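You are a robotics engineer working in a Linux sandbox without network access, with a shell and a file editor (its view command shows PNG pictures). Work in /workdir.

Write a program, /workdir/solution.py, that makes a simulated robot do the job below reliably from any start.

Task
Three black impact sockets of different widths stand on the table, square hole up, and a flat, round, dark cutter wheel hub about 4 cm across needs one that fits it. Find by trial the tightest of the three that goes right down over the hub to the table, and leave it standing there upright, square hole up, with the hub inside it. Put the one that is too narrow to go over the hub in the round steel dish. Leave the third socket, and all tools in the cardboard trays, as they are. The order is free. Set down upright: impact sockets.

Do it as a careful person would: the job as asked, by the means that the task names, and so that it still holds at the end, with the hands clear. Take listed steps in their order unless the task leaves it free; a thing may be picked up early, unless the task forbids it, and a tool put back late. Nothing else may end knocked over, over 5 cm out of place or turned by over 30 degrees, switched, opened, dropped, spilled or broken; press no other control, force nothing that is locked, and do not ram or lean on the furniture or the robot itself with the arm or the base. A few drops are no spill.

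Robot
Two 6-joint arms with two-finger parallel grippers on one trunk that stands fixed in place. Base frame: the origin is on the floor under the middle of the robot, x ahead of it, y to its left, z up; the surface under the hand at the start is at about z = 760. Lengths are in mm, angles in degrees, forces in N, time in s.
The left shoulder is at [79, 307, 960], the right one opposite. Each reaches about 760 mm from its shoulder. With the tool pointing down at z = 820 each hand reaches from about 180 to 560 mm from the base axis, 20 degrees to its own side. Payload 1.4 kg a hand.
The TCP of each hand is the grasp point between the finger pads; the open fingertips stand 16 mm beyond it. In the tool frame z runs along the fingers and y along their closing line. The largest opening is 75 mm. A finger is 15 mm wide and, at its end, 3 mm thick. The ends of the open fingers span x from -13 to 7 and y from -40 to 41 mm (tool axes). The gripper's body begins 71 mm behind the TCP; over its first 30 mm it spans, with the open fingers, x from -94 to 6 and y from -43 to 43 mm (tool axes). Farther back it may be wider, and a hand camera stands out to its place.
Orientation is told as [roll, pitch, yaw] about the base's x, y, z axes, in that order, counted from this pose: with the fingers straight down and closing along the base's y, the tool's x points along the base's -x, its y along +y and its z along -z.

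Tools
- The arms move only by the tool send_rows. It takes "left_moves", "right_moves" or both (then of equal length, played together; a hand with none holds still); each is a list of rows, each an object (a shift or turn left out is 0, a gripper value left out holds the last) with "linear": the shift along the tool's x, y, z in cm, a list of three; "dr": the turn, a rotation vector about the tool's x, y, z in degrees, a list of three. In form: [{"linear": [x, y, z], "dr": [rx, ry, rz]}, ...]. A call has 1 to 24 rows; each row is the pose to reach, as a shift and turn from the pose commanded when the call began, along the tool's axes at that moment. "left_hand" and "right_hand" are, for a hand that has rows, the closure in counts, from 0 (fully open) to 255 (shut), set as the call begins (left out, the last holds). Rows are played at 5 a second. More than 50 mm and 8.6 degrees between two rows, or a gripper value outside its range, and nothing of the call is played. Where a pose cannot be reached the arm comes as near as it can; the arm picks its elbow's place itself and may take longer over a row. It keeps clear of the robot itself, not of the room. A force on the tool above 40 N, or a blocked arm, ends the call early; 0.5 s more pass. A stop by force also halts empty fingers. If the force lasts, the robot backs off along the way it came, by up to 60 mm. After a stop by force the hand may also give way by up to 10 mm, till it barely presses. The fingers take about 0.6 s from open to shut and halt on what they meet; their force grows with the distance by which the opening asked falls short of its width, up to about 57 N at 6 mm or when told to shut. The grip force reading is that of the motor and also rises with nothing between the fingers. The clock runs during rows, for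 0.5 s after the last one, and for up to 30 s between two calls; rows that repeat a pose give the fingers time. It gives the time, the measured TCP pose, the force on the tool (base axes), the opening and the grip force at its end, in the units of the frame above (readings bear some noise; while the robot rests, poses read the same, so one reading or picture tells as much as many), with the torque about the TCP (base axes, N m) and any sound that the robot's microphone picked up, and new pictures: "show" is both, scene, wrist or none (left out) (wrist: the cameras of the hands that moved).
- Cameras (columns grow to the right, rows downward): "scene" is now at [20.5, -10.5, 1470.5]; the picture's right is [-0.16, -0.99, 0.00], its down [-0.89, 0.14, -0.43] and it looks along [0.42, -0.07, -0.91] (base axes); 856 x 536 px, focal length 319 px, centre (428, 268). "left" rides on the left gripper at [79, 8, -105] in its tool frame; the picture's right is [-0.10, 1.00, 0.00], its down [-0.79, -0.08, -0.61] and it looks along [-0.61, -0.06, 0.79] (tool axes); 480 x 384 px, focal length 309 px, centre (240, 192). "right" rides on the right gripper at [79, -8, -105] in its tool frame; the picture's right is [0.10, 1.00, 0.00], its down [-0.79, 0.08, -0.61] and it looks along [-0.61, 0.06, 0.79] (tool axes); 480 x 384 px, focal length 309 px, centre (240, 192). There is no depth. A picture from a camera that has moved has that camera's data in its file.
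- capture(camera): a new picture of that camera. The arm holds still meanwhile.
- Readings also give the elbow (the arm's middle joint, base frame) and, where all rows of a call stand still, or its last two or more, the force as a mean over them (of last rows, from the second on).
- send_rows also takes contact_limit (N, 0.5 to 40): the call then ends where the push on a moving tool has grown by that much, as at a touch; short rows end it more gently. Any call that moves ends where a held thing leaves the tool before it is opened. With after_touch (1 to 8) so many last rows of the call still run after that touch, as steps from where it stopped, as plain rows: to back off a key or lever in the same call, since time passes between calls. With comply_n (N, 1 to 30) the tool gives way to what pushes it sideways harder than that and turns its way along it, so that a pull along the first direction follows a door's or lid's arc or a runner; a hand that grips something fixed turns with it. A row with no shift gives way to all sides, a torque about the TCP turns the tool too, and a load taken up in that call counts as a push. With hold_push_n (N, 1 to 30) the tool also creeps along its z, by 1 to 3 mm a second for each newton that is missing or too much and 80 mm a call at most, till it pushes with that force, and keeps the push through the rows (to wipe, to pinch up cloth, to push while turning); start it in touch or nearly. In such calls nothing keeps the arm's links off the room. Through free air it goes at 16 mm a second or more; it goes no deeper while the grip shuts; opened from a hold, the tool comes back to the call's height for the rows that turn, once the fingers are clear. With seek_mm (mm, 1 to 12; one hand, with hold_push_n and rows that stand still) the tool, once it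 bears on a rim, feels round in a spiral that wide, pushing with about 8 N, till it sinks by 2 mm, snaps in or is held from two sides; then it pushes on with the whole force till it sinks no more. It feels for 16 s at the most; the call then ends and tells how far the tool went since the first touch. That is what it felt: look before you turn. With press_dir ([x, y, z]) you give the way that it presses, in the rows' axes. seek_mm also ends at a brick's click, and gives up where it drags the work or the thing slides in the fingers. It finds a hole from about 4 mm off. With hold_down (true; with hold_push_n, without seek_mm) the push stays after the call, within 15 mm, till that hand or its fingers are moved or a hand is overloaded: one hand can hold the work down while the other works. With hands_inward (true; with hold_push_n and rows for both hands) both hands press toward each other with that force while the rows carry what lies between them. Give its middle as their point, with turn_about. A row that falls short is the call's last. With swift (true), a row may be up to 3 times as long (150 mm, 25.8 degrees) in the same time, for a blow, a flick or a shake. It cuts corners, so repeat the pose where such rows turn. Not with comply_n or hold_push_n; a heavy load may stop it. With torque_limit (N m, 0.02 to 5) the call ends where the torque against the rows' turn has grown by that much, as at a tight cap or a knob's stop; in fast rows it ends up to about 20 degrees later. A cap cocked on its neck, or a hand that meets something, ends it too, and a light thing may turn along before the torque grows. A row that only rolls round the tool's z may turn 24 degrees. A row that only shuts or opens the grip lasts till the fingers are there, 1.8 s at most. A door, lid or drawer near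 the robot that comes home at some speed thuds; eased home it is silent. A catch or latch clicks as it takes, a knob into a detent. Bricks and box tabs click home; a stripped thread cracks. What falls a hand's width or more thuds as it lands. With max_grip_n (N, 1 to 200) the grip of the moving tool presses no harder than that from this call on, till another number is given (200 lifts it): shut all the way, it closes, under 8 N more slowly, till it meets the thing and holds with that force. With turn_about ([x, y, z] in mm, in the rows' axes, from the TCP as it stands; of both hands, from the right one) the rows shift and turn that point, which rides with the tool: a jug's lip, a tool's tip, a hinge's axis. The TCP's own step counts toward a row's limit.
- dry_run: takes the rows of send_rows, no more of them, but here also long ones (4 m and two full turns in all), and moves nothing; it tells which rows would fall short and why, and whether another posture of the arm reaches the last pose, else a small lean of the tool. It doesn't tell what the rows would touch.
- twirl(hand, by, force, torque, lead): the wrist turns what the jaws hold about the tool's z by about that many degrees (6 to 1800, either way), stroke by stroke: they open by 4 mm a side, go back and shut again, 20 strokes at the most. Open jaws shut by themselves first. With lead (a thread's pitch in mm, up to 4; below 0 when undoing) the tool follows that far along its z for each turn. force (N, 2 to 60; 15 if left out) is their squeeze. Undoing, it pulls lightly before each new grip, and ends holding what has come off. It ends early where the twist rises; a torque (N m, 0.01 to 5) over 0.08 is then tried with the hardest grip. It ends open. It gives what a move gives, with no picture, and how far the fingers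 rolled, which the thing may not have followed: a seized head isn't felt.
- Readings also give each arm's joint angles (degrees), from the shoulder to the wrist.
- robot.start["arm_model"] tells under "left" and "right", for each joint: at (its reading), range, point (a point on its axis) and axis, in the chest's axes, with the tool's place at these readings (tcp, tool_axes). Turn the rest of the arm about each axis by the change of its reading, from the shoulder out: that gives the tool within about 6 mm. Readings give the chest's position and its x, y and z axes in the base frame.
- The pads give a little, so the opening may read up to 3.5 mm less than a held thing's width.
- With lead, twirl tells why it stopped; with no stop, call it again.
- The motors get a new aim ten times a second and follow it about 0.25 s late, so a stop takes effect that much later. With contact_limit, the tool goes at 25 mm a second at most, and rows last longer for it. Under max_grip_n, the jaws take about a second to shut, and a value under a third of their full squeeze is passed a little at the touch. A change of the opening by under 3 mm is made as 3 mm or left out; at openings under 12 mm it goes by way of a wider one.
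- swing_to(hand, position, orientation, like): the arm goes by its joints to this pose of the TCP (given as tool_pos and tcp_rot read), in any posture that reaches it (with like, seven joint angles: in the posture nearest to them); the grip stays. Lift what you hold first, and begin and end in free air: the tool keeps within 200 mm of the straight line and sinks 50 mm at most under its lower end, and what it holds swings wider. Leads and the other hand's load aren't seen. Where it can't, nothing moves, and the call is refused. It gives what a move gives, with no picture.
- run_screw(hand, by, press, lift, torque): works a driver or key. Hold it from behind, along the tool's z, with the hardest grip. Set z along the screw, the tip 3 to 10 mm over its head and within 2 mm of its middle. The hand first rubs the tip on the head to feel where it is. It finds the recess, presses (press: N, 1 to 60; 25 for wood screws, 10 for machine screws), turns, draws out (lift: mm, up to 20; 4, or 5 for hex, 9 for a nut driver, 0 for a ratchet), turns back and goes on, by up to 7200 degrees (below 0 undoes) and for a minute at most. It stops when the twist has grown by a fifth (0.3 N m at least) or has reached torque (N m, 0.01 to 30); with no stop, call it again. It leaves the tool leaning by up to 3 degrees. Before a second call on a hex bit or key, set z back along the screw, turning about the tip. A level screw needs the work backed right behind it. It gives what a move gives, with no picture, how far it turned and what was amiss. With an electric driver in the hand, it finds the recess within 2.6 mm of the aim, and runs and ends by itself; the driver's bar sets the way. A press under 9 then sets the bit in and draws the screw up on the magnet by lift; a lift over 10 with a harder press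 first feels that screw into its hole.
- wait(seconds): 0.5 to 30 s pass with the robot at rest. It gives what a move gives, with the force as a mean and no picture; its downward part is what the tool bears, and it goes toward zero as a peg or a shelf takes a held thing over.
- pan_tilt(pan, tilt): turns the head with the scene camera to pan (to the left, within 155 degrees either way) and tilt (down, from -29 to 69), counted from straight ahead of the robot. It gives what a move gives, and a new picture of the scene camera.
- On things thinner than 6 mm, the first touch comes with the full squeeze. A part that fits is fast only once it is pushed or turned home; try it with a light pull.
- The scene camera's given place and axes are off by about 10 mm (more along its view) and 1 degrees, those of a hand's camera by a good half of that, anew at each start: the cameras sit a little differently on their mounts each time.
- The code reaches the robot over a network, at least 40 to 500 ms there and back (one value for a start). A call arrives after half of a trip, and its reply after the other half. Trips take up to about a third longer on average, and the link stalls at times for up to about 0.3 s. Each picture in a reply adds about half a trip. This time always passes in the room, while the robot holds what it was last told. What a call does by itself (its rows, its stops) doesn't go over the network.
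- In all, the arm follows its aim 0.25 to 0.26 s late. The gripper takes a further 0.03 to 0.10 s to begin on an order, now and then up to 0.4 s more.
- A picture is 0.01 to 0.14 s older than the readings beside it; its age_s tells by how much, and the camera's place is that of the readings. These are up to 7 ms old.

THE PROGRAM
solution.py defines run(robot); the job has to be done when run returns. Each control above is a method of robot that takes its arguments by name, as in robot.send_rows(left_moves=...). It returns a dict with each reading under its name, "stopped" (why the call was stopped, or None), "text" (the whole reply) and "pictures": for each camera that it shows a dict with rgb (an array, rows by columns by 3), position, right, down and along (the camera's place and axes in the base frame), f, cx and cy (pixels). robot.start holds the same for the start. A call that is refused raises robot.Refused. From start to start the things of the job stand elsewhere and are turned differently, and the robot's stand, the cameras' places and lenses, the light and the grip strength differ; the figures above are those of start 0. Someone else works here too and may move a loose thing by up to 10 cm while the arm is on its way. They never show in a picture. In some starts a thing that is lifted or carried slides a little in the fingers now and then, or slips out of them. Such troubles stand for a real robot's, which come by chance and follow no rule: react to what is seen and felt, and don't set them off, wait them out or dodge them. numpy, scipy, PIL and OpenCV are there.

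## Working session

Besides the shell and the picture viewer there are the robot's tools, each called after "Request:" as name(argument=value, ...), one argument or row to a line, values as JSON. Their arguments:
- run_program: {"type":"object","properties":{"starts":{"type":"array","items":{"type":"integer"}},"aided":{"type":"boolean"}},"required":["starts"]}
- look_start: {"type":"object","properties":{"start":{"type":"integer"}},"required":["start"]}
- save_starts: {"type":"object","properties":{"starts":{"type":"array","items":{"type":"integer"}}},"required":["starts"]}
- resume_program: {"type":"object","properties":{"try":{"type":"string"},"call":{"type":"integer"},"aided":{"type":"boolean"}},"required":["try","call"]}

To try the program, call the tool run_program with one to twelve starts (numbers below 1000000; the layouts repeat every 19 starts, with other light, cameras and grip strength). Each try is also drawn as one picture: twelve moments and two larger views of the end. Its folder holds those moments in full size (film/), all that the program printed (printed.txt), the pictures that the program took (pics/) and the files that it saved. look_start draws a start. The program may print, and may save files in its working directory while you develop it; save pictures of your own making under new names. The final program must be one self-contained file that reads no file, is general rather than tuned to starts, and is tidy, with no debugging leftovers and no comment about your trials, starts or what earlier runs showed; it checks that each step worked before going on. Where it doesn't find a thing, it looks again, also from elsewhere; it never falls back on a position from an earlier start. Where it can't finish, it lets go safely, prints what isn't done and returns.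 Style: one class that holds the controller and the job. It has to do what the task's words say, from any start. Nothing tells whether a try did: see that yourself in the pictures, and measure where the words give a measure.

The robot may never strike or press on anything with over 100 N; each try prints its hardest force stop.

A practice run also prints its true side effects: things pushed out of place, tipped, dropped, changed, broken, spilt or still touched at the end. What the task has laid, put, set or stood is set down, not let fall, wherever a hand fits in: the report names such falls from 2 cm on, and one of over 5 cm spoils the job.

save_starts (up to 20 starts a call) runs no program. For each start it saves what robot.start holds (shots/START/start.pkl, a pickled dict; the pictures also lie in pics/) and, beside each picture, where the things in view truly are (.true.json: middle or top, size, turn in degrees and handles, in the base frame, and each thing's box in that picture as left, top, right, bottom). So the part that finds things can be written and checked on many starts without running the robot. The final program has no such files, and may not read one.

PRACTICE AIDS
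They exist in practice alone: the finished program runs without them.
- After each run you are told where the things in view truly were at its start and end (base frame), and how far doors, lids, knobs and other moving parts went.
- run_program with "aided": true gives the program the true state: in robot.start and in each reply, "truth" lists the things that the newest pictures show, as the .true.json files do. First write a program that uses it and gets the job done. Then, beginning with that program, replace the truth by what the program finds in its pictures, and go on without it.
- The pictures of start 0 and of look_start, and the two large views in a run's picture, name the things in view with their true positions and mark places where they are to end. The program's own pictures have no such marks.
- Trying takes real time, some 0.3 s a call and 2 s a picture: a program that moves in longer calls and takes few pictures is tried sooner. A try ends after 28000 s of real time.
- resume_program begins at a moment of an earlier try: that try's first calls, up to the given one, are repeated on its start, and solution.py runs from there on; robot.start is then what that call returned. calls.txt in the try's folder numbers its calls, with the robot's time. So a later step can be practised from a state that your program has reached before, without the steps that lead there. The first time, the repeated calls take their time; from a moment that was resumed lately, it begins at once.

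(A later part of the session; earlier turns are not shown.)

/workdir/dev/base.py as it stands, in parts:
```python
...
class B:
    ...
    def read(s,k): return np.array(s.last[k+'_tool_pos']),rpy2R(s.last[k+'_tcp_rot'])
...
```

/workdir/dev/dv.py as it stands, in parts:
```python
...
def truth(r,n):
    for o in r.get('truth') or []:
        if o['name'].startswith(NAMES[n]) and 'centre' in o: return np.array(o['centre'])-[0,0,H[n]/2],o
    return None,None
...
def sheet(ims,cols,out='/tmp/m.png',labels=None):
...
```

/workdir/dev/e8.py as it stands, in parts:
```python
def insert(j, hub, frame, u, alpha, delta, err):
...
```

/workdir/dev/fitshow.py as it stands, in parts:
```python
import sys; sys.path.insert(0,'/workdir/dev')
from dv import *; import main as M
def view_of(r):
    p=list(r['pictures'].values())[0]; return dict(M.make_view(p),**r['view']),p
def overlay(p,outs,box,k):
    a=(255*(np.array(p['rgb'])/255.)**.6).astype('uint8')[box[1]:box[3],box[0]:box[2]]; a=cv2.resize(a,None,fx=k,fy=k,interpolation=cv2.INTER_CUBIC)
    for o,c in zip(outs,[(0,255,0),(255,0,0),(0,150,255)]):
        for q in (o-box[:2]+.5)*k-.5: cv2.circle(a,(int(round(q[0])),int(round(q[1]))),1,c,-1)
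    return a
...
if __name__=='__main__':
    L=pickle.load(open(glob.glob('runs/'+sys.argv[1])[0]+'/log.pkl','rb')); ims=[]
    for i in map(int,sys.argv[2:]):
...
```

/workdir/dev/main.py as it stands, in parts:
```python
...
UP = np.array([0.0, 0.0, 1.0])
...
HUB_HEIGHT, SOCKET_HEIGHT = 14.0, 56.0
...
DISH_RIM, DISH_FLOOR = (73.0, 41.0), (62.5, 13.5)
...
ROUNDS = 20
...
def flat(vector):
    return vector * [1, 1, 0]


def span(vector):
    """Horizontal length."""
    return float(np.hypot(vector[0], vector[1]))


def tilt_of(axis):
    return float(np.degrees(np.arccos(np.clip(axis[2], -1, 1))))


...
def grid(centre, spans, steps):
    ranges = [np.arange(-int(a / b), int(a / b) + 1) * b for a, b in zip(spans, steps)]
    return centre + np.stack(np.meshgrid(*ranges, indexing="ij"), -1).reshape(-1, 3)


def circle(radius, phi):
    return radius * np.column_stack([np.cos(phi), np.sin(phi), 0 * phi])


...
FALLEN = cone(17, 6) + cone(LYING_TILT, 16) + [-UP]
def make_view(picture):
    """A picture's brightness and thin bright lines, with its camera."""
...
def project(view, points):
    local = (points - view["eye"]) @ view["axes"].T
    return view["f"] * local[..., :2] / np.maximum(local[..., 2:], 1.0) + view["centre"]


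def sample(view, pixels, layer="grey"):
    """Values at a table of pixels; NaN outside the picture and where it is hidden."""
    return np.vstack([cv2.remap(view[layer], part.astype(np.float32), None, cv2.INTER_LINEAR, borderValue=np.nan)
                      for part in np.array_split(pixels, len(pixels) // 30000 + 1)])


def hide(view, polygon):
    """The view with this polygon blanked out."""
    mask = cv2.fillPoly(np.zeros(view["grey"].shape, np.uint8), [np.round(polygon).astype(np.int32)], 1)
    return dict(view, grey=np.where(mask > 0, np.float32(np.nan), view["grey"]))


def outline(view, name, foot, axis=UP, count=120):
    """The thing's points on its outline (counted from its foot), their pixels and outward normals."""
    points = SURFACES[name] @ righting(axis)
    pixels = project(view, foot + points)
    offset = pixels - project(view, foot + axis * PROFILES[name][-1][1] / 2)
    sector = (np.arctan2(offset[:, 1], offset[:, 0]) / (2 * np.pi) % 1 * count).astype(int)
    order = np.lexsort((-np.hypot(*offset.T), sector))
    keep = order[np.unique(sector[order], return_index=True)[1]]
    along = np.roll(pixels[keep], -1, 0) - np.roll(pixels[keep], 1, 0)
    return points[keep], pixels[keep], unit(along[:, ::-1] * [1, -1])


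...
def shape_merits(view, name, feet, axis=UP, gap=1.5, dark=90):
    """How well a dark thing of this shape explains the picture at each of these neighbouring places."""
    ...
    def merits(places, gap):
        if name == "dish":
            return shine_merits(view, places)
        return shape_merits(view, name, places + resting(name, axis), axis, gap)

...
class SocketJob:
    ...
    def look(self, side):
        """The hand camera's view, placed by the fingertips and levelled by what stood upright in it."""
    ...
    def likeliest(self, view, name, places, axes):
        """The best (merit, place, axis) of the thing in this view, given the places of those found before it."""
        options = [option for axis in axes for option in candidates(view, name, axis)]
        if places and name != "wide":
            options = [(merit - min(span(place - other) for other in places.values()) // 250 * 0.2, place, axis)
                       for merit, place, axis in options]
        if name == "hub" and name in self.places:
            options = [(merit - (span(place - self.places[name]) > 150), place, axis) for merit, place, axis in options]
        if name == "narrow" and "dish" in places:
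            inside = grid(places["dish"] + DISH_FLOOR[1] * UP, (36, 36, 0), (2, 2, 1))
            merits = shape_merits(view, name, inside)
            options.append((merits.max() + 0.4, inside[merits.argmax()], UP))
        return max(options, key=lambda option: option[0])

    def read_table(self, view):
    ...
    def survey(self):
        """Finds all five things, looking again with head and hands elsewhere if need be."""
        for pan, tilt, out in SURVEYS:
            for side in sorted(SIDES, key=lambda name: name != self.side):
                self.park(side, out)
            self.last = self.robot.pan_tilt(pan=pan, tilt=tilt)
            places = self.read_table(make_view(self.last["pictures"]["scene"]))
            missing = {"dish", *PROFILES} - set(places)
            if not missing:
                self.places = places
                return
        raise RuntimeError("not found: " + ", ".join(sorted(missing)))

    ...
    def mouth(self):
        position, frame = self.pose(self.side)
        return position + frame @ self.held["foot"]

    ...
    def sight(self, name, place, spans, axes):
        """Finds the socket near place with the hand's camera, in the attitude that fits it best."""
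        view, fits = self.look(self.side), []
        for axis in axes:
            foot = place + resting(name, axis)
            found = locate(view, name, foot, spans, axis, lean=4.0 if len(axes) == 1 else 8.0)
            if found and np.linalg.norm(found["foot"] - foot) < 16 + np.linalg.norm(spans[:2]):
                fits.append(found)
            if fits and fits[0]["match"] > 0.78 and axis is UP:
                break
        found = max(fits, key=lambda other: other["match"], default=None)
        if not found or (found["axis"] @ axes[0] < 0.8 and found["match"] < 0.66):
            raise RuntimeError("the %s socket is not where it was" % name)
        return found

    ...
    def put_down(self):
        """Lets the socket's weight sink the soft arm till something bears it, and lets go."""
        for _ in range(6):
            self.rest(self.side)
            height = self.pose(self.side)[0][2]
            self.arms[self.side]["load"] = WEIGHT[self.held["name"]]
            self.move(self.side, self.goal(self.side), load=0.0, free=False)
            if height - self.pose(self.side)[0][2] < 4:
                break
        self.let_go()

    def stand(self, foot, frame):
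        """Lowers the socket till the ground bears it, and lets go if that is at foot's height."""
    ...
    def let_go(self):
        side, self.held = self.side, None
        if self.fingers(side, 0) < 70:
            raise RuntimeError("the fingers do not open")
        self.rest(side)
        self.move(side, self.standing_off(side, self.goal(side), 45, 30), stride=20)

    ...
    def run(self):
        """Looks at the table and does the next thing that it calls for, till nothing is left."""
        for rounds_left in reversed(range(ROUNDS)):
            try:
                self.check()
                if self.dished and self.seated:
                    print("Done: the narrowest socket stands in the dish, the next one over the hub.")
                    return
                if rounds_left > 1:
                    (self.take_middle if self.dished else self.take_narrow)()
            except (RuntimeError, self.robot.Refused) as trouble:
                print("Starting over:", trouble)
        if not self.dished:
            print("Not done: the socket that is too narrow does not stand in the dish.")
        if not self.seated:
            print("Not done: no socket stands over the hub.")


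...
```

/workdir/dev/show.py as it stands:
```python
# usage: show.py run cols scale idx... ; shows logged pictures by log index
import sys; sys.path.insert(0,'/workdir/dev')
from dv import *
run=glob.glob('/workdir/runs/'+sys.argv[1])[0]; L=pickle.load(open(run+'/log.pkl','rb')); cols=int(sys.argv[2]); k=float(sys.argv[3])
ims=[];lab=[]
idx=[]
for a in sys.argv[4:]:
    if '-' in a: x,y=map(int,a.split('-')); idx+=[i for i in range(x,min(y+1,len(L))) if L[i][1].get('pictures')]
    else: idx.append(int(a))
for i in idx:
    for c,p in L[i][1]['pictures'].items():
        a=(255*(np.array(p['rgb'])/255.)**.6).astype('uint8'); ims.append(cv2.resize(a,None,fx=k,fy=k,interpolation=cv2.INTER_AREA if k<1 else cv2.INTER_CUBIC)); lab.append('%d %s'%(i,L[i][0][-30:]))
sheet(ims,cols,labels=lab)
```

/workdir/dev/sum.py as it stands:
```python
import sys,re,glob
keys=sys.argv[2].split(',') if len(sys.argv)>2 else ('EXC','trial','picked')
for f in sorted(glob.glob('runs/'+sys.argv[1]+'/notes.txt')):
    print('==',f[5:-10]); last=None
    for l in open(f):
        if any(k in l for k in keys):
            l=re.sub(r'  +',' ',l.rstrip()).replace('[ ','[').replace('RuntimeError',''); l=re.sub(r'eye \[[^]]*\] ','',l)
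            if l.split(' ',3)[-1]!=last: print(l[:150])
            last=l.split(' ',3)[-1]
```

Request:
run_program(
  starts=[7,13],
  aided=true,
)

```text
start 7: the program ran to its end; ended at 308 s after 254 calls; force stops 0; side effects: socket tipped; picture: runs/034_start7/film.png
truly, at the start (base frame, mm): large impact socket middle [540.0, 70.0, 788.0], turned -90.0 degrees; cutter wheel hub middle [500.0, -50.0, 767.0], turned -90.0 degrees; loose impact socket middle [560.0, -150.0, 788.0], turned -90.0 degrees; dish top [510.0, -300.0, 774.0], turned -90.0 degrees; giant impact socket middle [500.0, 220.0, 802.0], turned -90.0 degrees; steel parts dish middle [510.0, -300.0, 781.0], turned -90.0 degrees; coin middle [630.0, -240.0, 761.0], turned -90.0 degrees; lot ticket middle [680.0, -330.0, 760.0], turned -90.0 degrees; steel flat bar middle [450.0, -620.0, 764.0], turned -90.0 degrees
truly, at the end (base frame, mm): large impact socket middle [540.0, 70.0, 788.0], turned -90.0 degrees; cutter wheel hub middle [500.0, -50.0, 767.0], turned -90.0 degrees; loose impact socket middle [499.0, -307.0, 799.0], turned 31.0 degrees; dish top [510.0, -300.0, 774.0], turned -89.0 degrees; giant impact socket middle [500.0, 220.0, 802.0], turned -90.0 degrees; steel parts dish middle [510.0, -300.0, 781.0], turned -89.0 degrees; steel flat bar middle [450.0, -620.0, 764.0], turned -90.0 degrees; vice jaw middle [375.0, -810.0, 830.0], slid to 0.0 (shut 0.0, open 80.0); vice screw bar middle [301.0, -810.0, 806.0], turned to 0.0 degrees (shut 0.0, open 200.0)
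truly, parts that move: vice jaw slides from 0 (shut) to 80 (open) mm: 0 at the start, 0 to 0 on the way, 0 at the end; vice screw bar turns from 0 (shut) to 200 (open) degrees: 0 at the start, 0 to 0 on the way, 0 at the end; pliers handle turns from 0 (shut) to 32 (open) degrees: 1.2 at the start, 1.2 to 1.2 on the way, 1.2 at the end; cash box key turns from 0 (shut) to 90 (open) degrees: 0 at the start, 0 to 0 on the way, 0 at the end
Starting over: the narrow socket is not where it was
Starting over: the narrow socket is not where it was
Starting over: the narrow socket is not where it was
Starting over: the narrow socket is not where it was
Starting over: the narrow socket is not where it was
Starting over: the narrow socket is not where it was
Starting over: the narrow socket is not where it was
Not done: the socket that is too narrow does not stand in the dish.
Not done: no socket stands over the hub.

start 13: the program ran to its end; ended at 416 s after 438 calls; force stops 0; side effects: none; picture: runs/034_start13/film.png
truly, at the start (base frame, mm): large impact socket middle [540.0, 220.0, 788.0], turned -90.0 degrees; cutter wheel hub middle [500.0, 100.0, 767.0], turned -90.0 degrees; loose impact socket middle [560.0, 0.0, 788.0], turned -90.0 degrees; dish top [510.0, -150.0, 774.0], turned -90.0 degrees; giant impact socket middle [500.0, 370.0, 802.0], turned -90.0 degrees; steel parts dish middle [510.0, -150.0, 781.0], turned -90.0 degrees; coin middle [630.0, -90.0, 761.0], turned -90.0 degrees
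truly, at the end (base frame, mm): large impact socket middle [513.0, 103.0, 788.0], turned -26.0 degrees; loose impact socket middle [516.0, -150.0, 802.0], turned -83.0 degrees; dish top [510.0, -150.0, 774.0], turned -90.0 degrees; giant impact socket middle [500.0, 370.0, 802.0], turned -90.0 degrees; steel flat bar middle [450.0, -470.0, 764.0], turned -90.0 degrees; vice jaw middle [375.0, -660.0, 830.0], slid to 0.0 (shut 0.0, open 80.0); vice screw bar middle [301.0, -660.0, 806.0], turned to 0.0 degrees (shut 0.0, open 200.0); oil sprayer trigger middle [623.0, -680.0, 985.0], turned to -0.0 degrees (shut 0.0, open 20.0); steel bench block middle [670.0, 400.0, 771.0], turned -90.0 degrees; steel parts dish middle [510.0, -150.0, 781.0], turned -90.0 degrees; oily rag middle [669.0, -433.0, 761.0], its own corners [[551.0, -313.0, 761.0], [550.0, -551.0, 761.0], [783.0, -556.0, 761.0], [790.0, -316.0, 761.0]], 100% lying open; oil sprayer middle [660.0, -680.0, 895.0], turned 0.0 degrees
truly, parts that move: oil sprayer trigger turns from 0 (shut) to 20 (open) degrees: -0 at the start, -0 to -0 on the way, -0 at the end; vice jaw slides from 0 (shut) to 80 (open) mm: 0 at the start, 0 to 0 on the way, 0 at the end; vice screw bar turns from 0 (shut) to 200 (open) degrees: 0 at the start, 0 to 0 on the way, 0 at the end; pliers handle turns from 0 (shut) to 32 (open) degrees: 1.2 at the start, 1.2 to 1.2 on the way, 1.2 at the end; cash box key turns from 0 (shut) to 90 (open) degrees: 0 at the start, 0 to 0 on the way, 0 at the end
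Starting over: the middle socket is not where it was
Starting over: the socket left the fingers
Done: the narrowest socket stands in the dish, the next one over the hub.
```

```bash
cd /workdir; python dev/sum.py '034*' 'lying,survey,first,plan,EXC,gripped,stood,trial,put down' | head -70 | cut -c1-200
```

```text
== 034_start13
 12 10.9 survey {'dish': [-9.0, -8.0, 0.0], 'wide': [-6.0, 0.0, 0.0], 'middle': [-9.0, -3.0, 0.0], 'narrow': [-9.0, -5.0, 0.0], 'hub': [-9.0, -4.0, 0.
 18 17.6 first left middle axis [-0.0 -0.0 100.0] bias [16.5 -1.5 -11.3] true [540.0 220.0 760.0] 0
 37 33.6 gripped left head -10 axis [-79.3 0.0 -60.9] w 56.8 q3 118
 65 57.8 put down [436.2 178.3 804.6] [35.1 36.6 108.7 33.3 118.3 -98.8]
 67 59.3 lying (array([463.0, 221.0, 761.0]), 90)
 89 78.1 survey {'dish': [-9.0, -7.0, 0.0], 'wide': [-6.0, 0.0, 0.0], 'middle': [-8.0, -3.0, -1.0], 'narrow': [-9.0, -5.0, 0.0], 'hub': [-9.0, -4.0, 0
 89 78.1 plan right pitch 44 [11, 43, 18]
 98 93.4 first right narrow axis [-0.0 0.0 100.0] bias [11.8 9.6 -1.5] true [560.0 0.0 760.0] 0
 98 93.4 plan right pitch 44 [11, 43, 18]
116 108.7 gripped right head 11 axis [-69.6 -0.9 -71.8] w 47.9 q3 76
151 134.4 trial False [4.3 4.6 13.4] true [504.0 103.0 774.0] 0 hub [505.0 106.0 760.0]
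182 160.7 stood True aim [518.8 -147.4 773.9] true {'middle': ([463.0, 221.0, 761.0], 90), 'narrow': ([516.0, -150.0, 774.0], 0)}
191 168.8 survey {'dish': [-7.0, -6.0, 0.0], 'wide': [-6.0, 0.0, 0.0], 'middle': [-8.0, -3.0, -1.0], 'narrow': [13.0, -12.0, -0.0], 'hub': [-9.0, -4.0
191 168.8 plan left pitch 44 [-12, -24]
197 182.3 first left middle axis [-68.6 -72.5 -5.2] bias [17.1 1.3 -8.6] true [463.0 221.0 761.0] 90
212 199.2 first left middle axis [-67.0 -74.0 -5.2] bias [8.3 20.0 -3.8] true [463.0 221.0 761.0] 90
219 208.1 EXC /pick/tip/grip ('the middle socket is not where it was')
230 218.4 survey {'dish': [-7.0, -6.0, 0.0], 'wide': [-6.0, 0.0, 0.0], 'middle': [-8.0, -3.0, -1.0], 'narrow': [-11.0, -6.0, -0.0], 'hub': [-9.0, -4.0
230 218.4 plan left pitch 44 [-12, -24]
236 231.5 first left middle axis [-68.9 -72.3 -5.2] bias [16.7 1.8 -10.2] true [463.0 221.0 761.0] 90
250 247.1 first left middle axis [-67.7 -73.4 -5.2] bias [11.4 16.0 -8.5] true [463.0 221.0 761.0] 90
267 265.0 gripped left head 28 axis [74.6 -0.0 -66.6] w 59.8 q3 126
293 289.9 put down [465.3 182.5 823.7] [35.4 54.8 78.2 61.1 130.3 -69.6]
311 305.4 survey {'dish': [-7.0, -6.0, 0.0], 'wide': [-6.0, 0.0, 0.0], 'middle': [-10.0, -3.0, 0.0], 'narrow': [13.0, -12.0, -0.0], 'hub': [-10.0, -5.
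311 305.4 plan left pitch 44 [-11, -24]
317 312.7 first left middle axis [0.0 0.0 100.0] bias [16.0 -1.4 -9.8] true [479.0 221.0 760.0] 0
317 312.7 plan left pitch 44 [-11, -24]
336 328.7 gripped left head -11 axis [-69.2 1.2 -72.2] w 56.1 q3 126
343 335.7 EXC /try_on_hub/find_hub/carry/skim/move/swing ('the socket left the fingers')
354 345.3 survey {'dish': [-7.0, -6.0, 0.0], 'wide': [-6.0, 0.0, 0.0], 'middle': [-9.0, -3.0, 0.0], 'narrow': [13.0, -12.0, -0.0], 'hub': [-10.0, -5.0
354 345.3 plan left pitch 44 [-13, -24]
360 352.3 first left middle axis [-0.0 0.0 100.0] bias [15.2 -0.7 -9.9] true [497.0 202.0 760.0] 0
360 352.3 plan left pitch 44 [-13, -24]
379 368.3 gripped left head -13 axis [-68.8 0.6 -72.6] w 58.8 q3 120
407 388.9 trial True [-0.0 0.4 1.7] true [512.0 104.0 761.0] 1 hub [512.0 103.0 760.0]
428 406.5 stood True aim [518.3 103.9 751.9] true {'middle': ([513.0, 103.0, 760.0], 0), 'narrow': ([516.0, -150.0, 774.0], 0)}
438 415.4 survey {'dish': [-7.0, -6.0, 0.0], 'wide': [-6.0, 0.0, 0.0], 'middle': [-9.0, -4.0, 0.0], 'narrow': [-11.0, -6.0, -0.0], 'hub': [-11.0, -4.0
== 034_start7
 11 10.8 survey {'dish': [14.0, -12.0, 0.0], 'wide': [16.0, -2.0, 0.0], 'middle': [14.0, -6.0, 0.0], 'narrow': [15.0, -9.0, 0.0], 'hub': [13.0, -7.0, 
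 18 19.1 first right narrow axis [0.0 0.0 100.0] bias [-10.9 15.3 -4.6] true [560.0 -150.0 760.0] 0
 36 36.4 gripped right head 15 axis [-79.6 -1.0 -60.5] w 47.7 q3 110
 60 60.2 put down [487.9 -259.1 832.8] [22.4 37.7 101.5 35.9 122.4 -100.4]
 62 61.9 lying (array([499.0, -307.0, 771.0]), 94)
 83 82.0 survey {'dish': [14.0, -11.0, 0.0], 'wide': [16.0, -2.0, 0.0], 'middle': [14.0, -6.0, 0.0], 'narrow': [9.0, -14.0, 2.0], 'hub': [13.0, -7.0, 
 83 82.0 plan right pitch 44 [27, 28, -1]
 90 91.3 EXC /pick/first_look ('the narrow socket is not where it was')
101 105.7 survey {'dish': [14.0, -11.0, 0.0], 'wide': [16.0, -2.0, 0.0], 'middle': [14.0, -6.0, 0.0], 'narrow': [9.0, -14.0, 2.0], 'hub': [13.0, -7.0,
101 105.7 plan right pitch 44 [7, 28, -1]
107 114.2 EXC /pick/first_look ('the narrow socket is not where it was')
114 125.3 survey {'dish': [14.0, -11.0, 0.0], 'wide': [16.0, -2.0, 0.0], 'middle': [14.0, -6.0, 0.0], 'narrow': [11.0, -14.0, 2.0], 'hub': [13.0, -7.0
114 125.3 plan right pitch 44 [47, 28, -11]
123 136.5 EXC /pick/first_look ('the narrow socket is not where it was')
134 150.9 survey {'dish': [14.0, -11.0, 0.0], 'wide': [16.0, -2.0, 0.0], 'middle': [14.0, -6.0, 0.0], 'narrow': [11.0, -14.0, 2.0], 'hub': [13.0, -7.0
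134 150.9 plan right pitch 44 [-13, 28, -11]
140 159.6 first right narrow axis [-52.4 85.0 -5.2] bias [-6.5 19.1 -6.2] true [499.0 -307.0 771.0] 94
153 175.8 EXC /pick/tip/first_look ('the narrow socket is not where it was')
164 190.7 survey {'dish': [14.0, -11.0, 0.0], 'wide': [16.0, -2.0, 0.0], 'middle': [14.0, -6.0, 0.0], 'narrow': [9.0, -14.0, 2.0], 'hub': [13.0, -7.0,
164 190.7 plan right pitch 44 [-13, 28, -11]
170 199.6 EXC /pick/first_look ('the narrow socket is not where it was')
177 211.0 survey {'dish': [14.0, -11.0, 0.0], 'wide': [16.0, -2.0, 0.0], 'middle': [14.0, -6.0, 0.0], 'narrow': [11.0, -14.0, 2.0], 'hub': [13.0, -7.0
177 211.0 plan right pitch 44 [-33, 28, -31]
183 219.9 first right narrow axis [-51.4 85.6 -5.2] bias [-7.4 16.4 -9.1] true [499.0 -307.0 771.0] 94
197 237.2 first right narrow axis [-49.8 86.6 -5.2] bias [-11.5 11.0 -3.6] true [499.0 -307.0 771.0] 94
210 252.0 EXC /pick/tip/grip ('the narrow socket is not where it was')
222 264.3 survey {'dish': [14.0, -11.0, 0.0], 'wide': [16.0, -2.0, 0.0], 'middle': [14.0, -6.0, 0.0], 'narrow': [9.0, -14.0, 2.0], 'hub': [13.0, -7.0,
222 264.3 plan right pitch 44 [-33, 28, -31]
228 272.9 first right narrow axis [-49.9 86.5 -5.2] bias [-5.4 19.0 -11.3] true [499.0 -307.0 771.0] 94
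242 290.0 EXC /pick/tip/first_look ('the narrow socket is not where it was')
253 304.7 survey {'dish': [14.0, -11.0, 0.0], 'wide': [16.0, -2.0, 0.0], 'middle': [14.0, -6.0, 0.0], 'narrow': [11.0, -14.0, 2.0], 'hub': [13.0, -7.0
```

```bash
cd /workdir; python dev/show.py 034_start7 3 1.0 90 107 123 140 153 197 210 228 242; awk '$1>=140 && $1<=210' runs/034_start7/notes.txt | grep -v survey | cut -c1-170
```

```text
140 159.6   locate narrow d [ 7.6 14.5 -4.5] ax [-30.0  48.7  -3.0] sup 0.83 m 0.70 n 100 true [ 499.0 -307.0  771.0]
140 159.6   locate narrow d [-1.3  8.5 -4.6] ax [-30.4  48.5  -2.8] sup 0.83 m 0.69 n 100 true [ 499.0 -307.0  771.0]
140 159.6 first right narrow axis [-52.4  85.0  -5.2] bias [-6.5 19.1 -6.2] true [ 499.0 -307.0  771.0] 94
153 175.8   locate narrow d [ 47.6 -41.1 -45.8] ax [ 47.1 -25.6 -20.2] sup 0.72 m 0.57 n 87 true [ 499.0 -307.0  771.0]
153 175.8   locate narrow d [ 0.6 -3.4 -1.5] ax [-29.1  49.3  -2.3] sup 0.82 m 0.61 n 99 true [ 499.0 -307.0  771.0]
153 175.8   locate narrow d [-8.5 -9.4 -1.4] ax [-29.1  49.3  -2.3] sup 0.82 m 0.61 n 99 true [ 499.0 -307.0  771.0]
153 175.8   locate narrow d [ 33.9 -52.9 -61.7] ax [-46.4  28.2  18.3] sup 0.63 m 0.47 n 76 true [ 499.0 -307.0  771.0]
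153 175.8   locate narrow d [ 45.4 -51.6 -45.7] ax [ 47.0 -25.7 -20.3] sup 0.73 m 0.58 n 88 true [ 499.0 -307.0  771.0]
153 175.8 EXC /pick/tip/first_look RuntimeError('the narrow socket is not where it was')
164 190.7 plan right pitch 44 [-13, 28, -11]
170 199.6   locate narrow d [ 6.5  1.7 -1.3] ax [-30.5  48.5  -2.0] sup 0.72 m 0.60 n 87 true [ 499.0 -307.0  771.0]
170 199.6   locate narrow d [-2.5 -4.2 -1.3] ax [-30.8  48.3  -1.9] sup 0.73 m 0.60 n 88 true [ 499.0 -307.0  771.0]
170 199.6 EXC /pick/first_look RuntimeError('the narrow socket is not where it was')
177 211.0 plan right pitch 44 [-33, 28, -31]
183 219.9   locate narrow d [ 3.6 -2.1 -1.5] ax [-29.0  49.3  -4.3] sup 0.82 m 0.68 n 99 true [ 499.0 -307.0  771.0]
183 219.9   locate narrow d [-5.8 -7.7 -1.4] ax [-29.5  49.0  -3.6] sup 0.83 m 0.69 n 100 true [ 499.0 -307.0  771.0]
183 219.9 first right narrow axis [-51.4  85.6  -5.2] bias [-7.4 16.4 -9.1] true [ 499.0 -307.0  771.0] 94
197 237.2   locate narrow d [ -3.2 -13.3  -1.2] ax [15.5 19.9 51.5] sup 0.73 m 0.48 n 61 true [ 499.0 -307.0  771.0]
197 237.2   locate narrow d [ -4.1 -16.1  -1.3] ax [ 5.7 37.0 43.4] sup 0.69 m 0.51 n 83 true [ 499.0 -307.0  771.0]
197 237.2   locate narrow d [-12.3 -16.0  -1.2] ax [ 5.5 37.1 43.3] sup 0.70 m 0.50 n 84 true [ 499.0 -307.0  771.0]
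197 237.2   locate narrow d [ 13.9 -63.0 -53.2] ax [ 2.8 56.1 11.3] sup 0.71 m 0.49 n 85 true [ 499.0 -307.0  771.0]
197 237.2   locate narrow d [  3.2 -60.4 -53.0] ax [ 2.5 56.1 11.4] sup 0.70 m 0.50 n 84 true [ 499.0 -307.0  771.0]
197 237.2   locate narrow d [-2.1 -1.8  1.3] ax [-28.5  49.7  -1.4] sup 0.88 m 0.71 n 105 true [ 499.0 -307.0  771.0]
197 237.2   locate narrow d [-11.2  -7.9   1.3] ax [-28.6  49.7  -1.5] sup 0.88 m 0.71 n 105 true [ 499.0 -307.0  771.0]
197 237.2   locate narrow d [ -5.3 -64.9 -42.6] ax [ -3.7 -55.9 -11.9] sup 0.71 m 0.53 n 85 true [ 499.0 -307.0  771.0]
197 237.2   locate narrow d [  5.0 -66.5 -42.1] ax [ -3.3 -55.9 -12.2] sup 0.72 m 0.54 n 87 true [ 499.0 -307.0  771.0]
197 237.2   locate narrow d [-5.5 -9.0 -2.8] ax [ 26.7 -50.3   6.2] sup 0.69 m 0.53 n 83 true [ 499.0 -307.0  771.0]
197 237.2   locate narrow d [ 3.5 -3.0 -2.9] ax [ 26.8 -50.3   6.2] sup 0.69 m 0.52 n 83 true [ 499.0 -307.0  771.0]
197 237.2 first right narrow axis [-49.8  86.6  -5.2] bias [-11.5  11.0  -3.6] true [ 499.0 -307.0  771.0] 94
201 244.1   locate narrow d [-0.3 -0.8  0.6] ax [-28.1  49.8  -3.6] sup 0.75 m 0.62 n 90 true [ 499.0 -307.0  771.0]
204 246.8   locate narrow d [ 0.1  0.4 -0.4] ax [-28.4  49.7  -3.0] sup 0.72 m 0.63 n 86 true [ 499.0 -307.0  771.0]
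207 249.4   locate narrow d [-0.1  0.1  0.5] ax [-28.6  49.5  -3.2] sup 0.66 m 0.56 n 79 true [ 499.0 -307.0  771.0]
210 252.0   locate narrow none true [ 499.0 -307.0  771.0]
210 252.0 EXC /pick/tip/grip RuntimeError('the narrow socket is not where it was')
```

View /tmp/m.png

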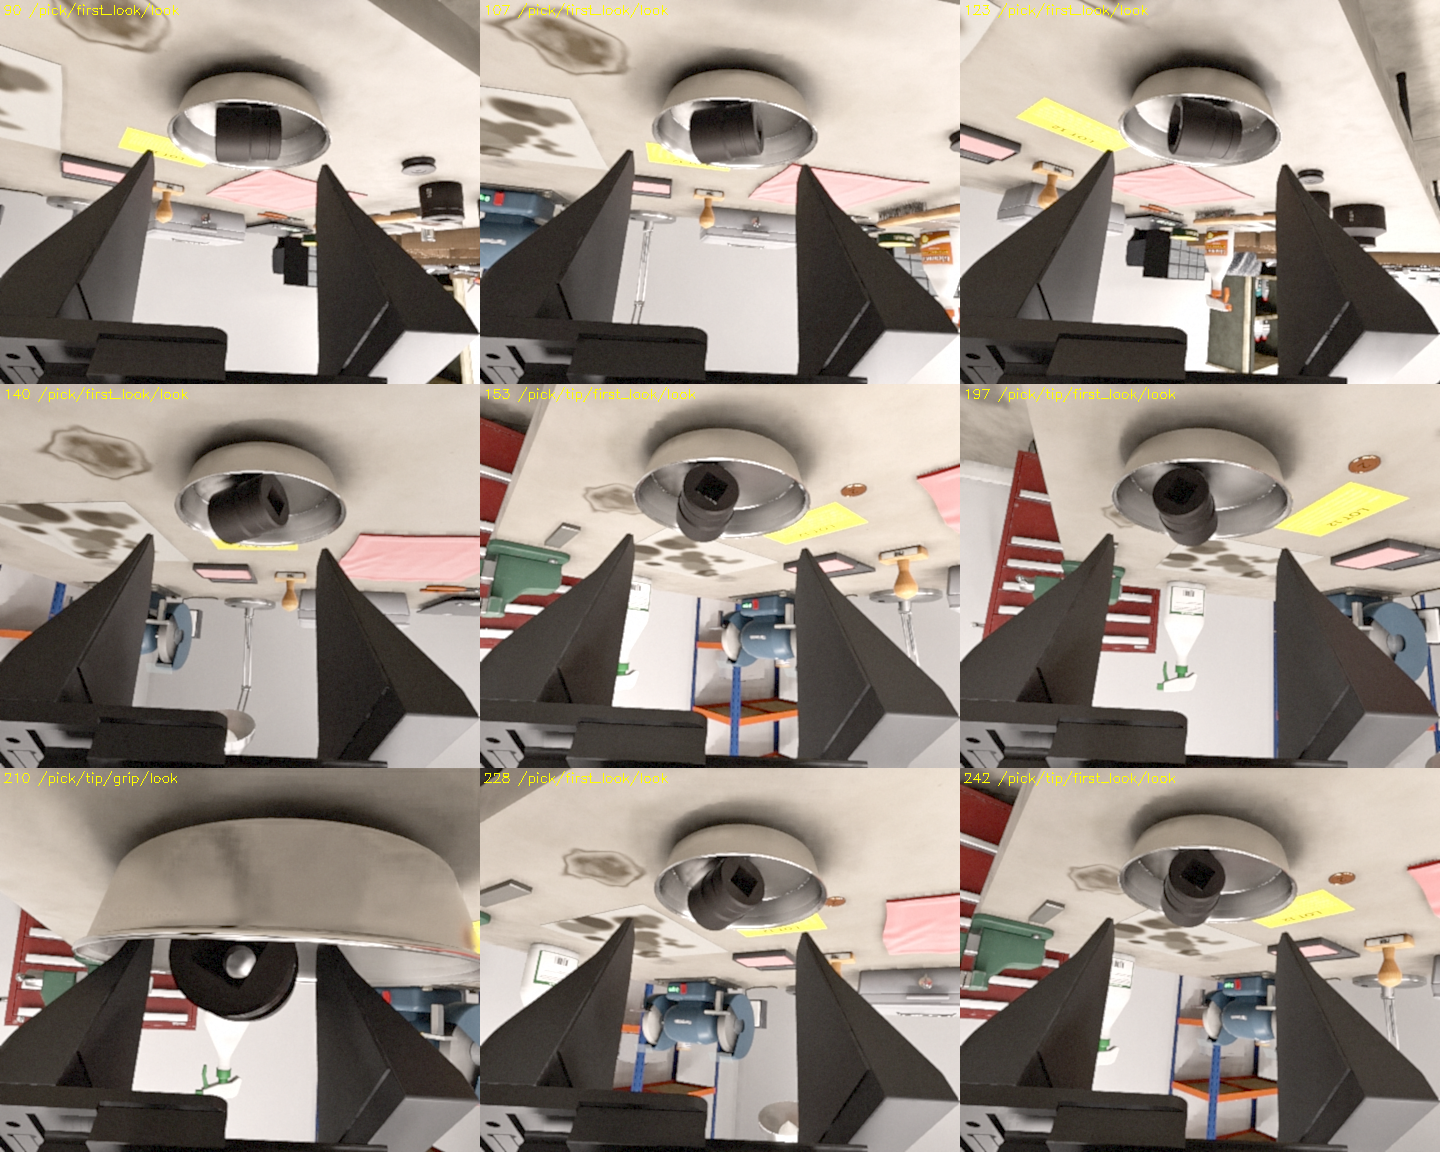

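```bash
cd /workdir; cat > dev/indish.py <<'E'
import sys; sys.path.insert(0,'/workdir/dev')
from dv import *; import main as M; from fake import job
from fitshow import overlay
ims=[];lab=[];D=[]
for run in sorted(glob.glob('runs/'+sys.argv[1])):
    try: L=pickle.load(open(run+'/log.pkl','rb'))
    except Exception: continue
    idx=[i for i,(t,r) in enumerate(L) if r.get('call')=='pan_tilt' and truth(r,'narrow')[0] is not None and truth(r,'dish')[0] is not None and M.span(truth(r,'narrow')[0]-truth(r,'dish')[0])<45]
    for i in idx[:2]:
        r=L[i][1]; p=r['pictures']['scene']; v=M.make_view(p); j=job()
        d=j.likeliest(v,'dish',{},[M.UP])[1]
        D.append(dict(run=run[5:],i=i,pic=dict(p,rgb=np.array(p['rgb'])),dish=d,rel=truth(r,'narrow')[0]-truth(r,'dish')[0],tilt=truth(r,'narrow')[1].get('tilt')))
pickle.dump(D,open('/tmp/indish.pkl','wb')); print(len(D))
E
sed -n 1,9p dev/fitshow.py; python dev/indish.py '0[123]*'; cat > dev/indish2.py <<'E'
import sys; sys.path.insert(0,'/workdir/dev')
from dv import *; import main as M; from fitshow import overlay
D=pickle.load(open('/tmp/indish.pkl','rb')); ims=[];lab=[];E=[]
for s in D:
    v=M.make_view(s['pic']); inside=M.grid(s['dish']+13.5*M.UP,(36,36,0),(2,2,1)); m=M.shape_merits(v,'narrow',inside); b=inside[m.argmax()]
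    e=(b-s['dish']-s['rel'])[:2]; E.append(e)
    if np.hypot(*e)>8 or m.max()<.5:
        print(s['run'],s['i'],'err',e,'merit %.2f'%m.max(),'rel',s['rel'],s['tilt']); c=M.project(v,s['dish']+20*M.UP).astype(int)
        ims.append(overlay(s['pic'],[M.outline(v,'narrow',b)[1]],np.array([c[0]-40,c[1]-40,c[0]+40,c[1]+40]),4)); lab.append(s['run'])
print(len(D),np.std(E,0)); sheet(ims[:12],4,labels=lab)
E
python dev/indish2.py
```

```text
import sys; sys.path.insert(0,'/workdir/dev')
from dv import *; import main as M
def view_of(r):
    p=list(r['pictures'].values())[0]; return dict(M.make_view(p),**r['view']),p
def overlay(p,outs,box,k):
    a=(255*(np.array(p['rgb'])/255.)**.6).astype('uint8')[box[1]:box[3],box[0]:box[2]]; a=cv2.resize(a,None,fx=k,fy=k,interpolation=cv2.INTER_CUBIC)
    for o,c in zip(outs,[(0,255,0),(255,0,0),(0,150,255)]):
        for q in (o-box[:2]+.5)*k-.5: cv2.circle(a,(int(round(q[0])),int(round(q[1]))),1,c,-1)
    return a
63
010_start11 90 err [ 21. -12.] merit 0.66 rel [ 1.  2. 14.] 0
010_start11 151 err [ 21. -12.] merit 0.66 rel [ 1.  2. 14.] 0
014_start10 84 err [ 8. -9.] merit 0.62 rel [12.  5. 14.] 0
014_start10 87 err [12. -5.] merit 0.60 rel [12.  5. 14.] 0
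014_start3 96 err [19. -6.] merit 0.66 rel [  5. -10.  14.] 0
014_start3 156 err [19. -6.] merit 0.67 rel [  5. -10.  14.] 0
014_start5 84 err [ 20. -14.] merit 0.65 rel [ 4.  2. 14.] 0
015_start10 84 err [ 18. -12.] merit 0.67 rel [ 2.  0. 14.] 0
015_start12 104 err [ 22. -10.] merit 0.61 rel [ 6.  2. 14.] 0
015_start12 182 err [ 22. -10.] merit 0.61 rel [ 6.  2. 14.] 0
015_start13 120 err [23. -7.] merit 0.69 rel [ 3. -3. 14.] 0
015_start13 190 err [23. -7.] merit 0.68 rel [ 3. -3. 14.] 0
015_start14 203 err [ 9. -8.] merit 0.63 rel [11. -2. 14.] 0
015_start16 84 err [25. -9.] merit 0.72 rel [ 1.  3. 14.] 0
015_start16 145 err [25. -9.] merit 0.71 rel [ 1.  3. 14.] 0
015_start17 154 err [11. -5.] merit 0.63 rel [ 7.  3. 14.] 0
017_start27 129 err [ 8. -4.] merit 0.75 rel [-2.  0. 14.] 0
017_start27 194 err [ 8. -4.] merit 0.75 rel [-2.  0. 14.] 0
023_start10 249 err [ 19. -11.] merit 0.65 rel [ 5.  3. 14.] 0
023_start10 332 err [ 19. -11.] merit 0.65 rel [ 5.  3. 14.] 0
025_start48 264 err [ 21. -14.] merit 0.68 rel [ 3.  4. 14.] 0
025_start48 344 err [ 21. -14.] merit 0.68 rel [ 3.  4. 14.] 0
026_start14 359 err [ 22. -11.] merit 0.78 rel [ 0.  5. 14.] 0
026_start14 434 err [ 22. -11.] merit 0.79 rel [ 0.  5. 14.] 0
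030_start46 207 err [15. -8.] merit 0.67 rel [ 3.  0. 14.] 0
030_start46 253 err [15. -8.] merit 0.66 rel [ 3.  0. 14.] 0
031_start14 330 err [ 22. -13.] merit 0.75 rel [ 0.  3. 14.] 0
031_start14 375 err [ 22. -13.] merit 0.76 rel [ 0.  3. 14.] 0
034_start13 191 err [20. -6.] merit 0.66 rel [ 6.  0. 14.] 0
63 [10.66  5.41]
```

View /tmp/m.png

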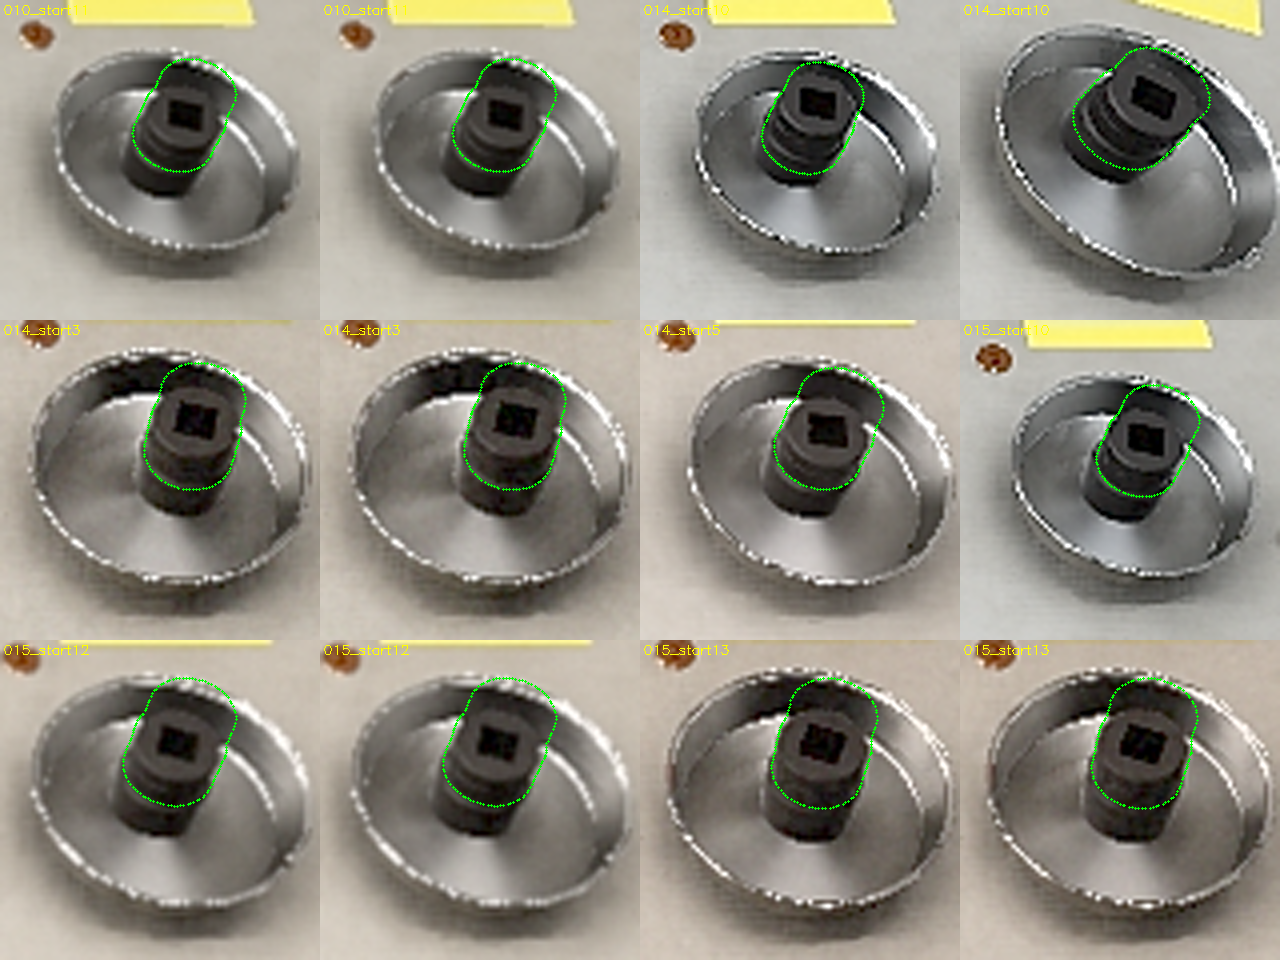

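```bash
cd /workdir; cat > dev/indish3.py <<'E'
import sys; sys.path.insert(0,'/workdir/dev')
from dv import *; import main as M
D=pickle.load(open('/tmp/indish.pkl','rb')); R={}
for s in D:
    v=M.make_view(s['pic']); inside=M.grid(s['dish']+13.5*M.UP,(36,36,0),(2,2,1)); m=M.shape_merits(v,'narrow',inside)
    hole=M.sample(v,M.project(v,inside[:,None]+M.grid(56*M.UP,(5,5,0),(5,5,1)))).mean(1)
    for k,sc in (('shape',m),('hole',-hole),('both60',m-hole/60),('both100',m-hole/100),('both200',m-hole/200)):
        b=sc.argmax(); R.setdefault(k,[]).append(np.r_[(inside[b]-s['dish']-s['rel'])[:2],m[b],s['tilt']])
for k,E in R.items():
    E=np.array(E); u=E[:,3]<10; print(k,'mean',E[u].mean(0)[:3],'sd',E[u].std(0)[:3],'max',np.hypot(*E[u,:2].T).max(),'minmerit',E[u,2].min(),'lying',E[~u].tolist())
E
python dev/indish3.py
```

```text
shape mean [ 8.03 -4.13  0.7 ] sd [10.58  5.5   0.06] max 26.570660511172846 minmerit 0.5856543779373169 lying [[-5.0, -3.0, 0.6902837753295898, 94.0], [-5.0, -3.0, 0.6778931617736816, 94.0]]
hole mean [-0.03  0.43  0.64] sd [1.85 1.38 0.07] max 5.0 minmerit 0.46010760466257733 lying [[-25.0, -13.0, 0.09388963381449382, 94.0], [-25.0, -13.0, 0.09754023949305217, 94.0]]
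both60 mean [-1.05  0.23  0.68] sd [1.83 1.62 0.07] max 6.082762530298219 minmerit 0.5371470053990682 lying [[-3.0, -3.0, 0.6881381670633951, 94.0], [-3.0, -3.0, 0.6769604682922363, 94.0]]
both100 mean [-0.89  0.1   0.68] sd [3.63 2.22 0.07] max 24.596747752497688 minmerit 0.5371470053990682 lying [[-3.0, -3.0, 0.6881381670633951, 94.0], [-3.0, -3.0, 0.6769604682922363, 94.0]]
both200 mean [ 0.3  -0.46  0.69] sd [6.08 3.48 0.07] max 25.553864678361276 minmerit 0.5371470053990682 lying [[-3.0, -3.0, 0.6881381670633951, 94.0], [-3.0, -3.0, 0.6769604682922363, 94.0]]
```

```bash
cd /workdir; python - <<'E'
s=open('dev/main.py').read()
s=s.replace('''            merits = shape_merits(view, name, inside)
            options.append((merits.max() + 0.4, inside[merits.argmax()], UP))
''','''            merits = shape_merits(view, name, inside)
            hole = sample(view, project(view, inside[:, None] + grid(SOCKET_HEIGHT * UP, (5, 5, 0), (5, 5, 1))))
            options.append((merits.max() + 0.4, inside[(merits - hole.mean(1) / 50).argmax()], UP))
''')
s=s.replace('''def outline(view, name, foot, axis=UP, count=120):''','''def hide_wall(view, dish):
    """The view with the near wall of the dish blanked out."""
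    base = dish + circle(DISH_RIM[0], np.arctan2(*(view["eye"] - dish)[1::-1]) + np.linspace(-1, 1, 12))
    return hide(view, project(view, np.vstack([base + (DISH_RIM[1] + 3) * UP, base[::-1]])))


def outline(view, name, foot, axis=UP, count=120):''')
s=s.replace('''        view, fits = self.look(self.side), []
        for axis in axes:
''','''        view, fits = self.look(self.side), []
        to_dish = self.places["dish"] - self.places[name]
        if span(to_dish) < DISH_RIM[0]:
            view = hide_wall(view, place + to_dish)
        for axis in axes:
''')
s=s.replace('''        self.let_go()
        return True
''','''        name, place = self.held["name"], flat(self.mouth()) + foot[2] * UP
        self.let_go()
        self.places[name] = place - self.arms[side]["bias"]
        if tilt_of(self.sight(name, place, (0, 0, 10), [UP] + FALLEN)["axis"]) > 7:
            raise RuntimeError("the %s socket does not stand upright" % name)
        return True
''')
s=s.replace('''                if rounds_left > 1:
                    (self.take_middle if self.dished else self.take_narrow)()
''','''                stuck = self.too_narrow and not self.seated and rounds_left < ROUNDS / 2
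                if rounds_left > 1:
                    (self.take_middle if self.dished or stuck else self.take_narrow)()
''')
open('dev/main.py','w').write(s)
E
grep -n "pan_tilt" runs/034_start7/calls.txt | head -3; (cat dev/main.py dev/wrap.py; echo "ORIG='034_start7'; ROUNDS=9") > solution.py
```

```text
11:11 10.8 s pan_tilt
83:83 82.0 s pan_tilt
101:101 105.7 s pan_tilt
```

Request:
resume_program(
  try="034_start7",
  call=83,
  aided=true,
)

```text
start 7: the program ran to its end; ended at 378 s after 291 calls; force stops 0; side effects: none; picture: runs/035_start7/film.png
truly, at the start (base frame, mm): large impact socket middle [540.0, 70.0, 788.0], turned -90.0 degrees; cutter wheel hub middle [500.0, -50.0, 767.0], turned -90.0 degrees; loose impact socket middle [560.0, -150.0, 788.0], turned -90.0 degrees; dish top [510.0, -300.0, 774.0], turned -90.0 degrees; giant impact socket middle [500.0, 220.0, 802.0], turned -90.0 degrees; steel parts dish middle [510.0, -300.0, 781.0], turned -90.0 degrees; coin middle [630.0, -240.0, 761.0], turned -90.0 degrees; lot ticket middle [680.0, -330.0, 760.0], turned -90.0 degrees; steel flat bar middle [450.0, -620.0, 764.0], turned -90.0 degrees
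truly, at the end (base frame, mm): large impact socket middle [510.0, -46.0, 788.0], turned -102.0 degrees; loose impact socket middle [515.0, -298.0, 802.0], turned 165.0 degrees; dish top [510.0, -300.0, 774.0], turned -89.0 degrees; giant impact socket middle [500.0, 220.0, 802.0], turned -90.0 degrees; steel parts dish middle [510.0, -300.0, 781.0], turned -89.0 degrees; steel flat bar middle [450.0, -620.0, 764.0], turned -90.0 degrees; vice jaw middle [375.0, -810.0, 830.0], slid to 0.0 (shut 0.0, open 80.0); vice screw bar middle [301.0, -810.0, 806.0], turned to 0.0 degrees (shut 0.0, open 200.0)
truly, parts that move: pliers handle turns from 0 (shut) to 32 (open) degrees: 1.2 at the start, 0.8 to 1.2 on the way, 0.8 at the end; vice jaw slides from 0 (shut) to 80 (open) mm: 0 at the start, 0 to 0 on the way, 0 at the end; vice screw bar turns from 0 (shut) to 200 (open) degrees: 0 at the start, 0 to 0 on the way, 0 at the end
Starting over: the narrow socket is not where it was
Done: the narrowest socket stands in the dish, the next one over the hub.
```

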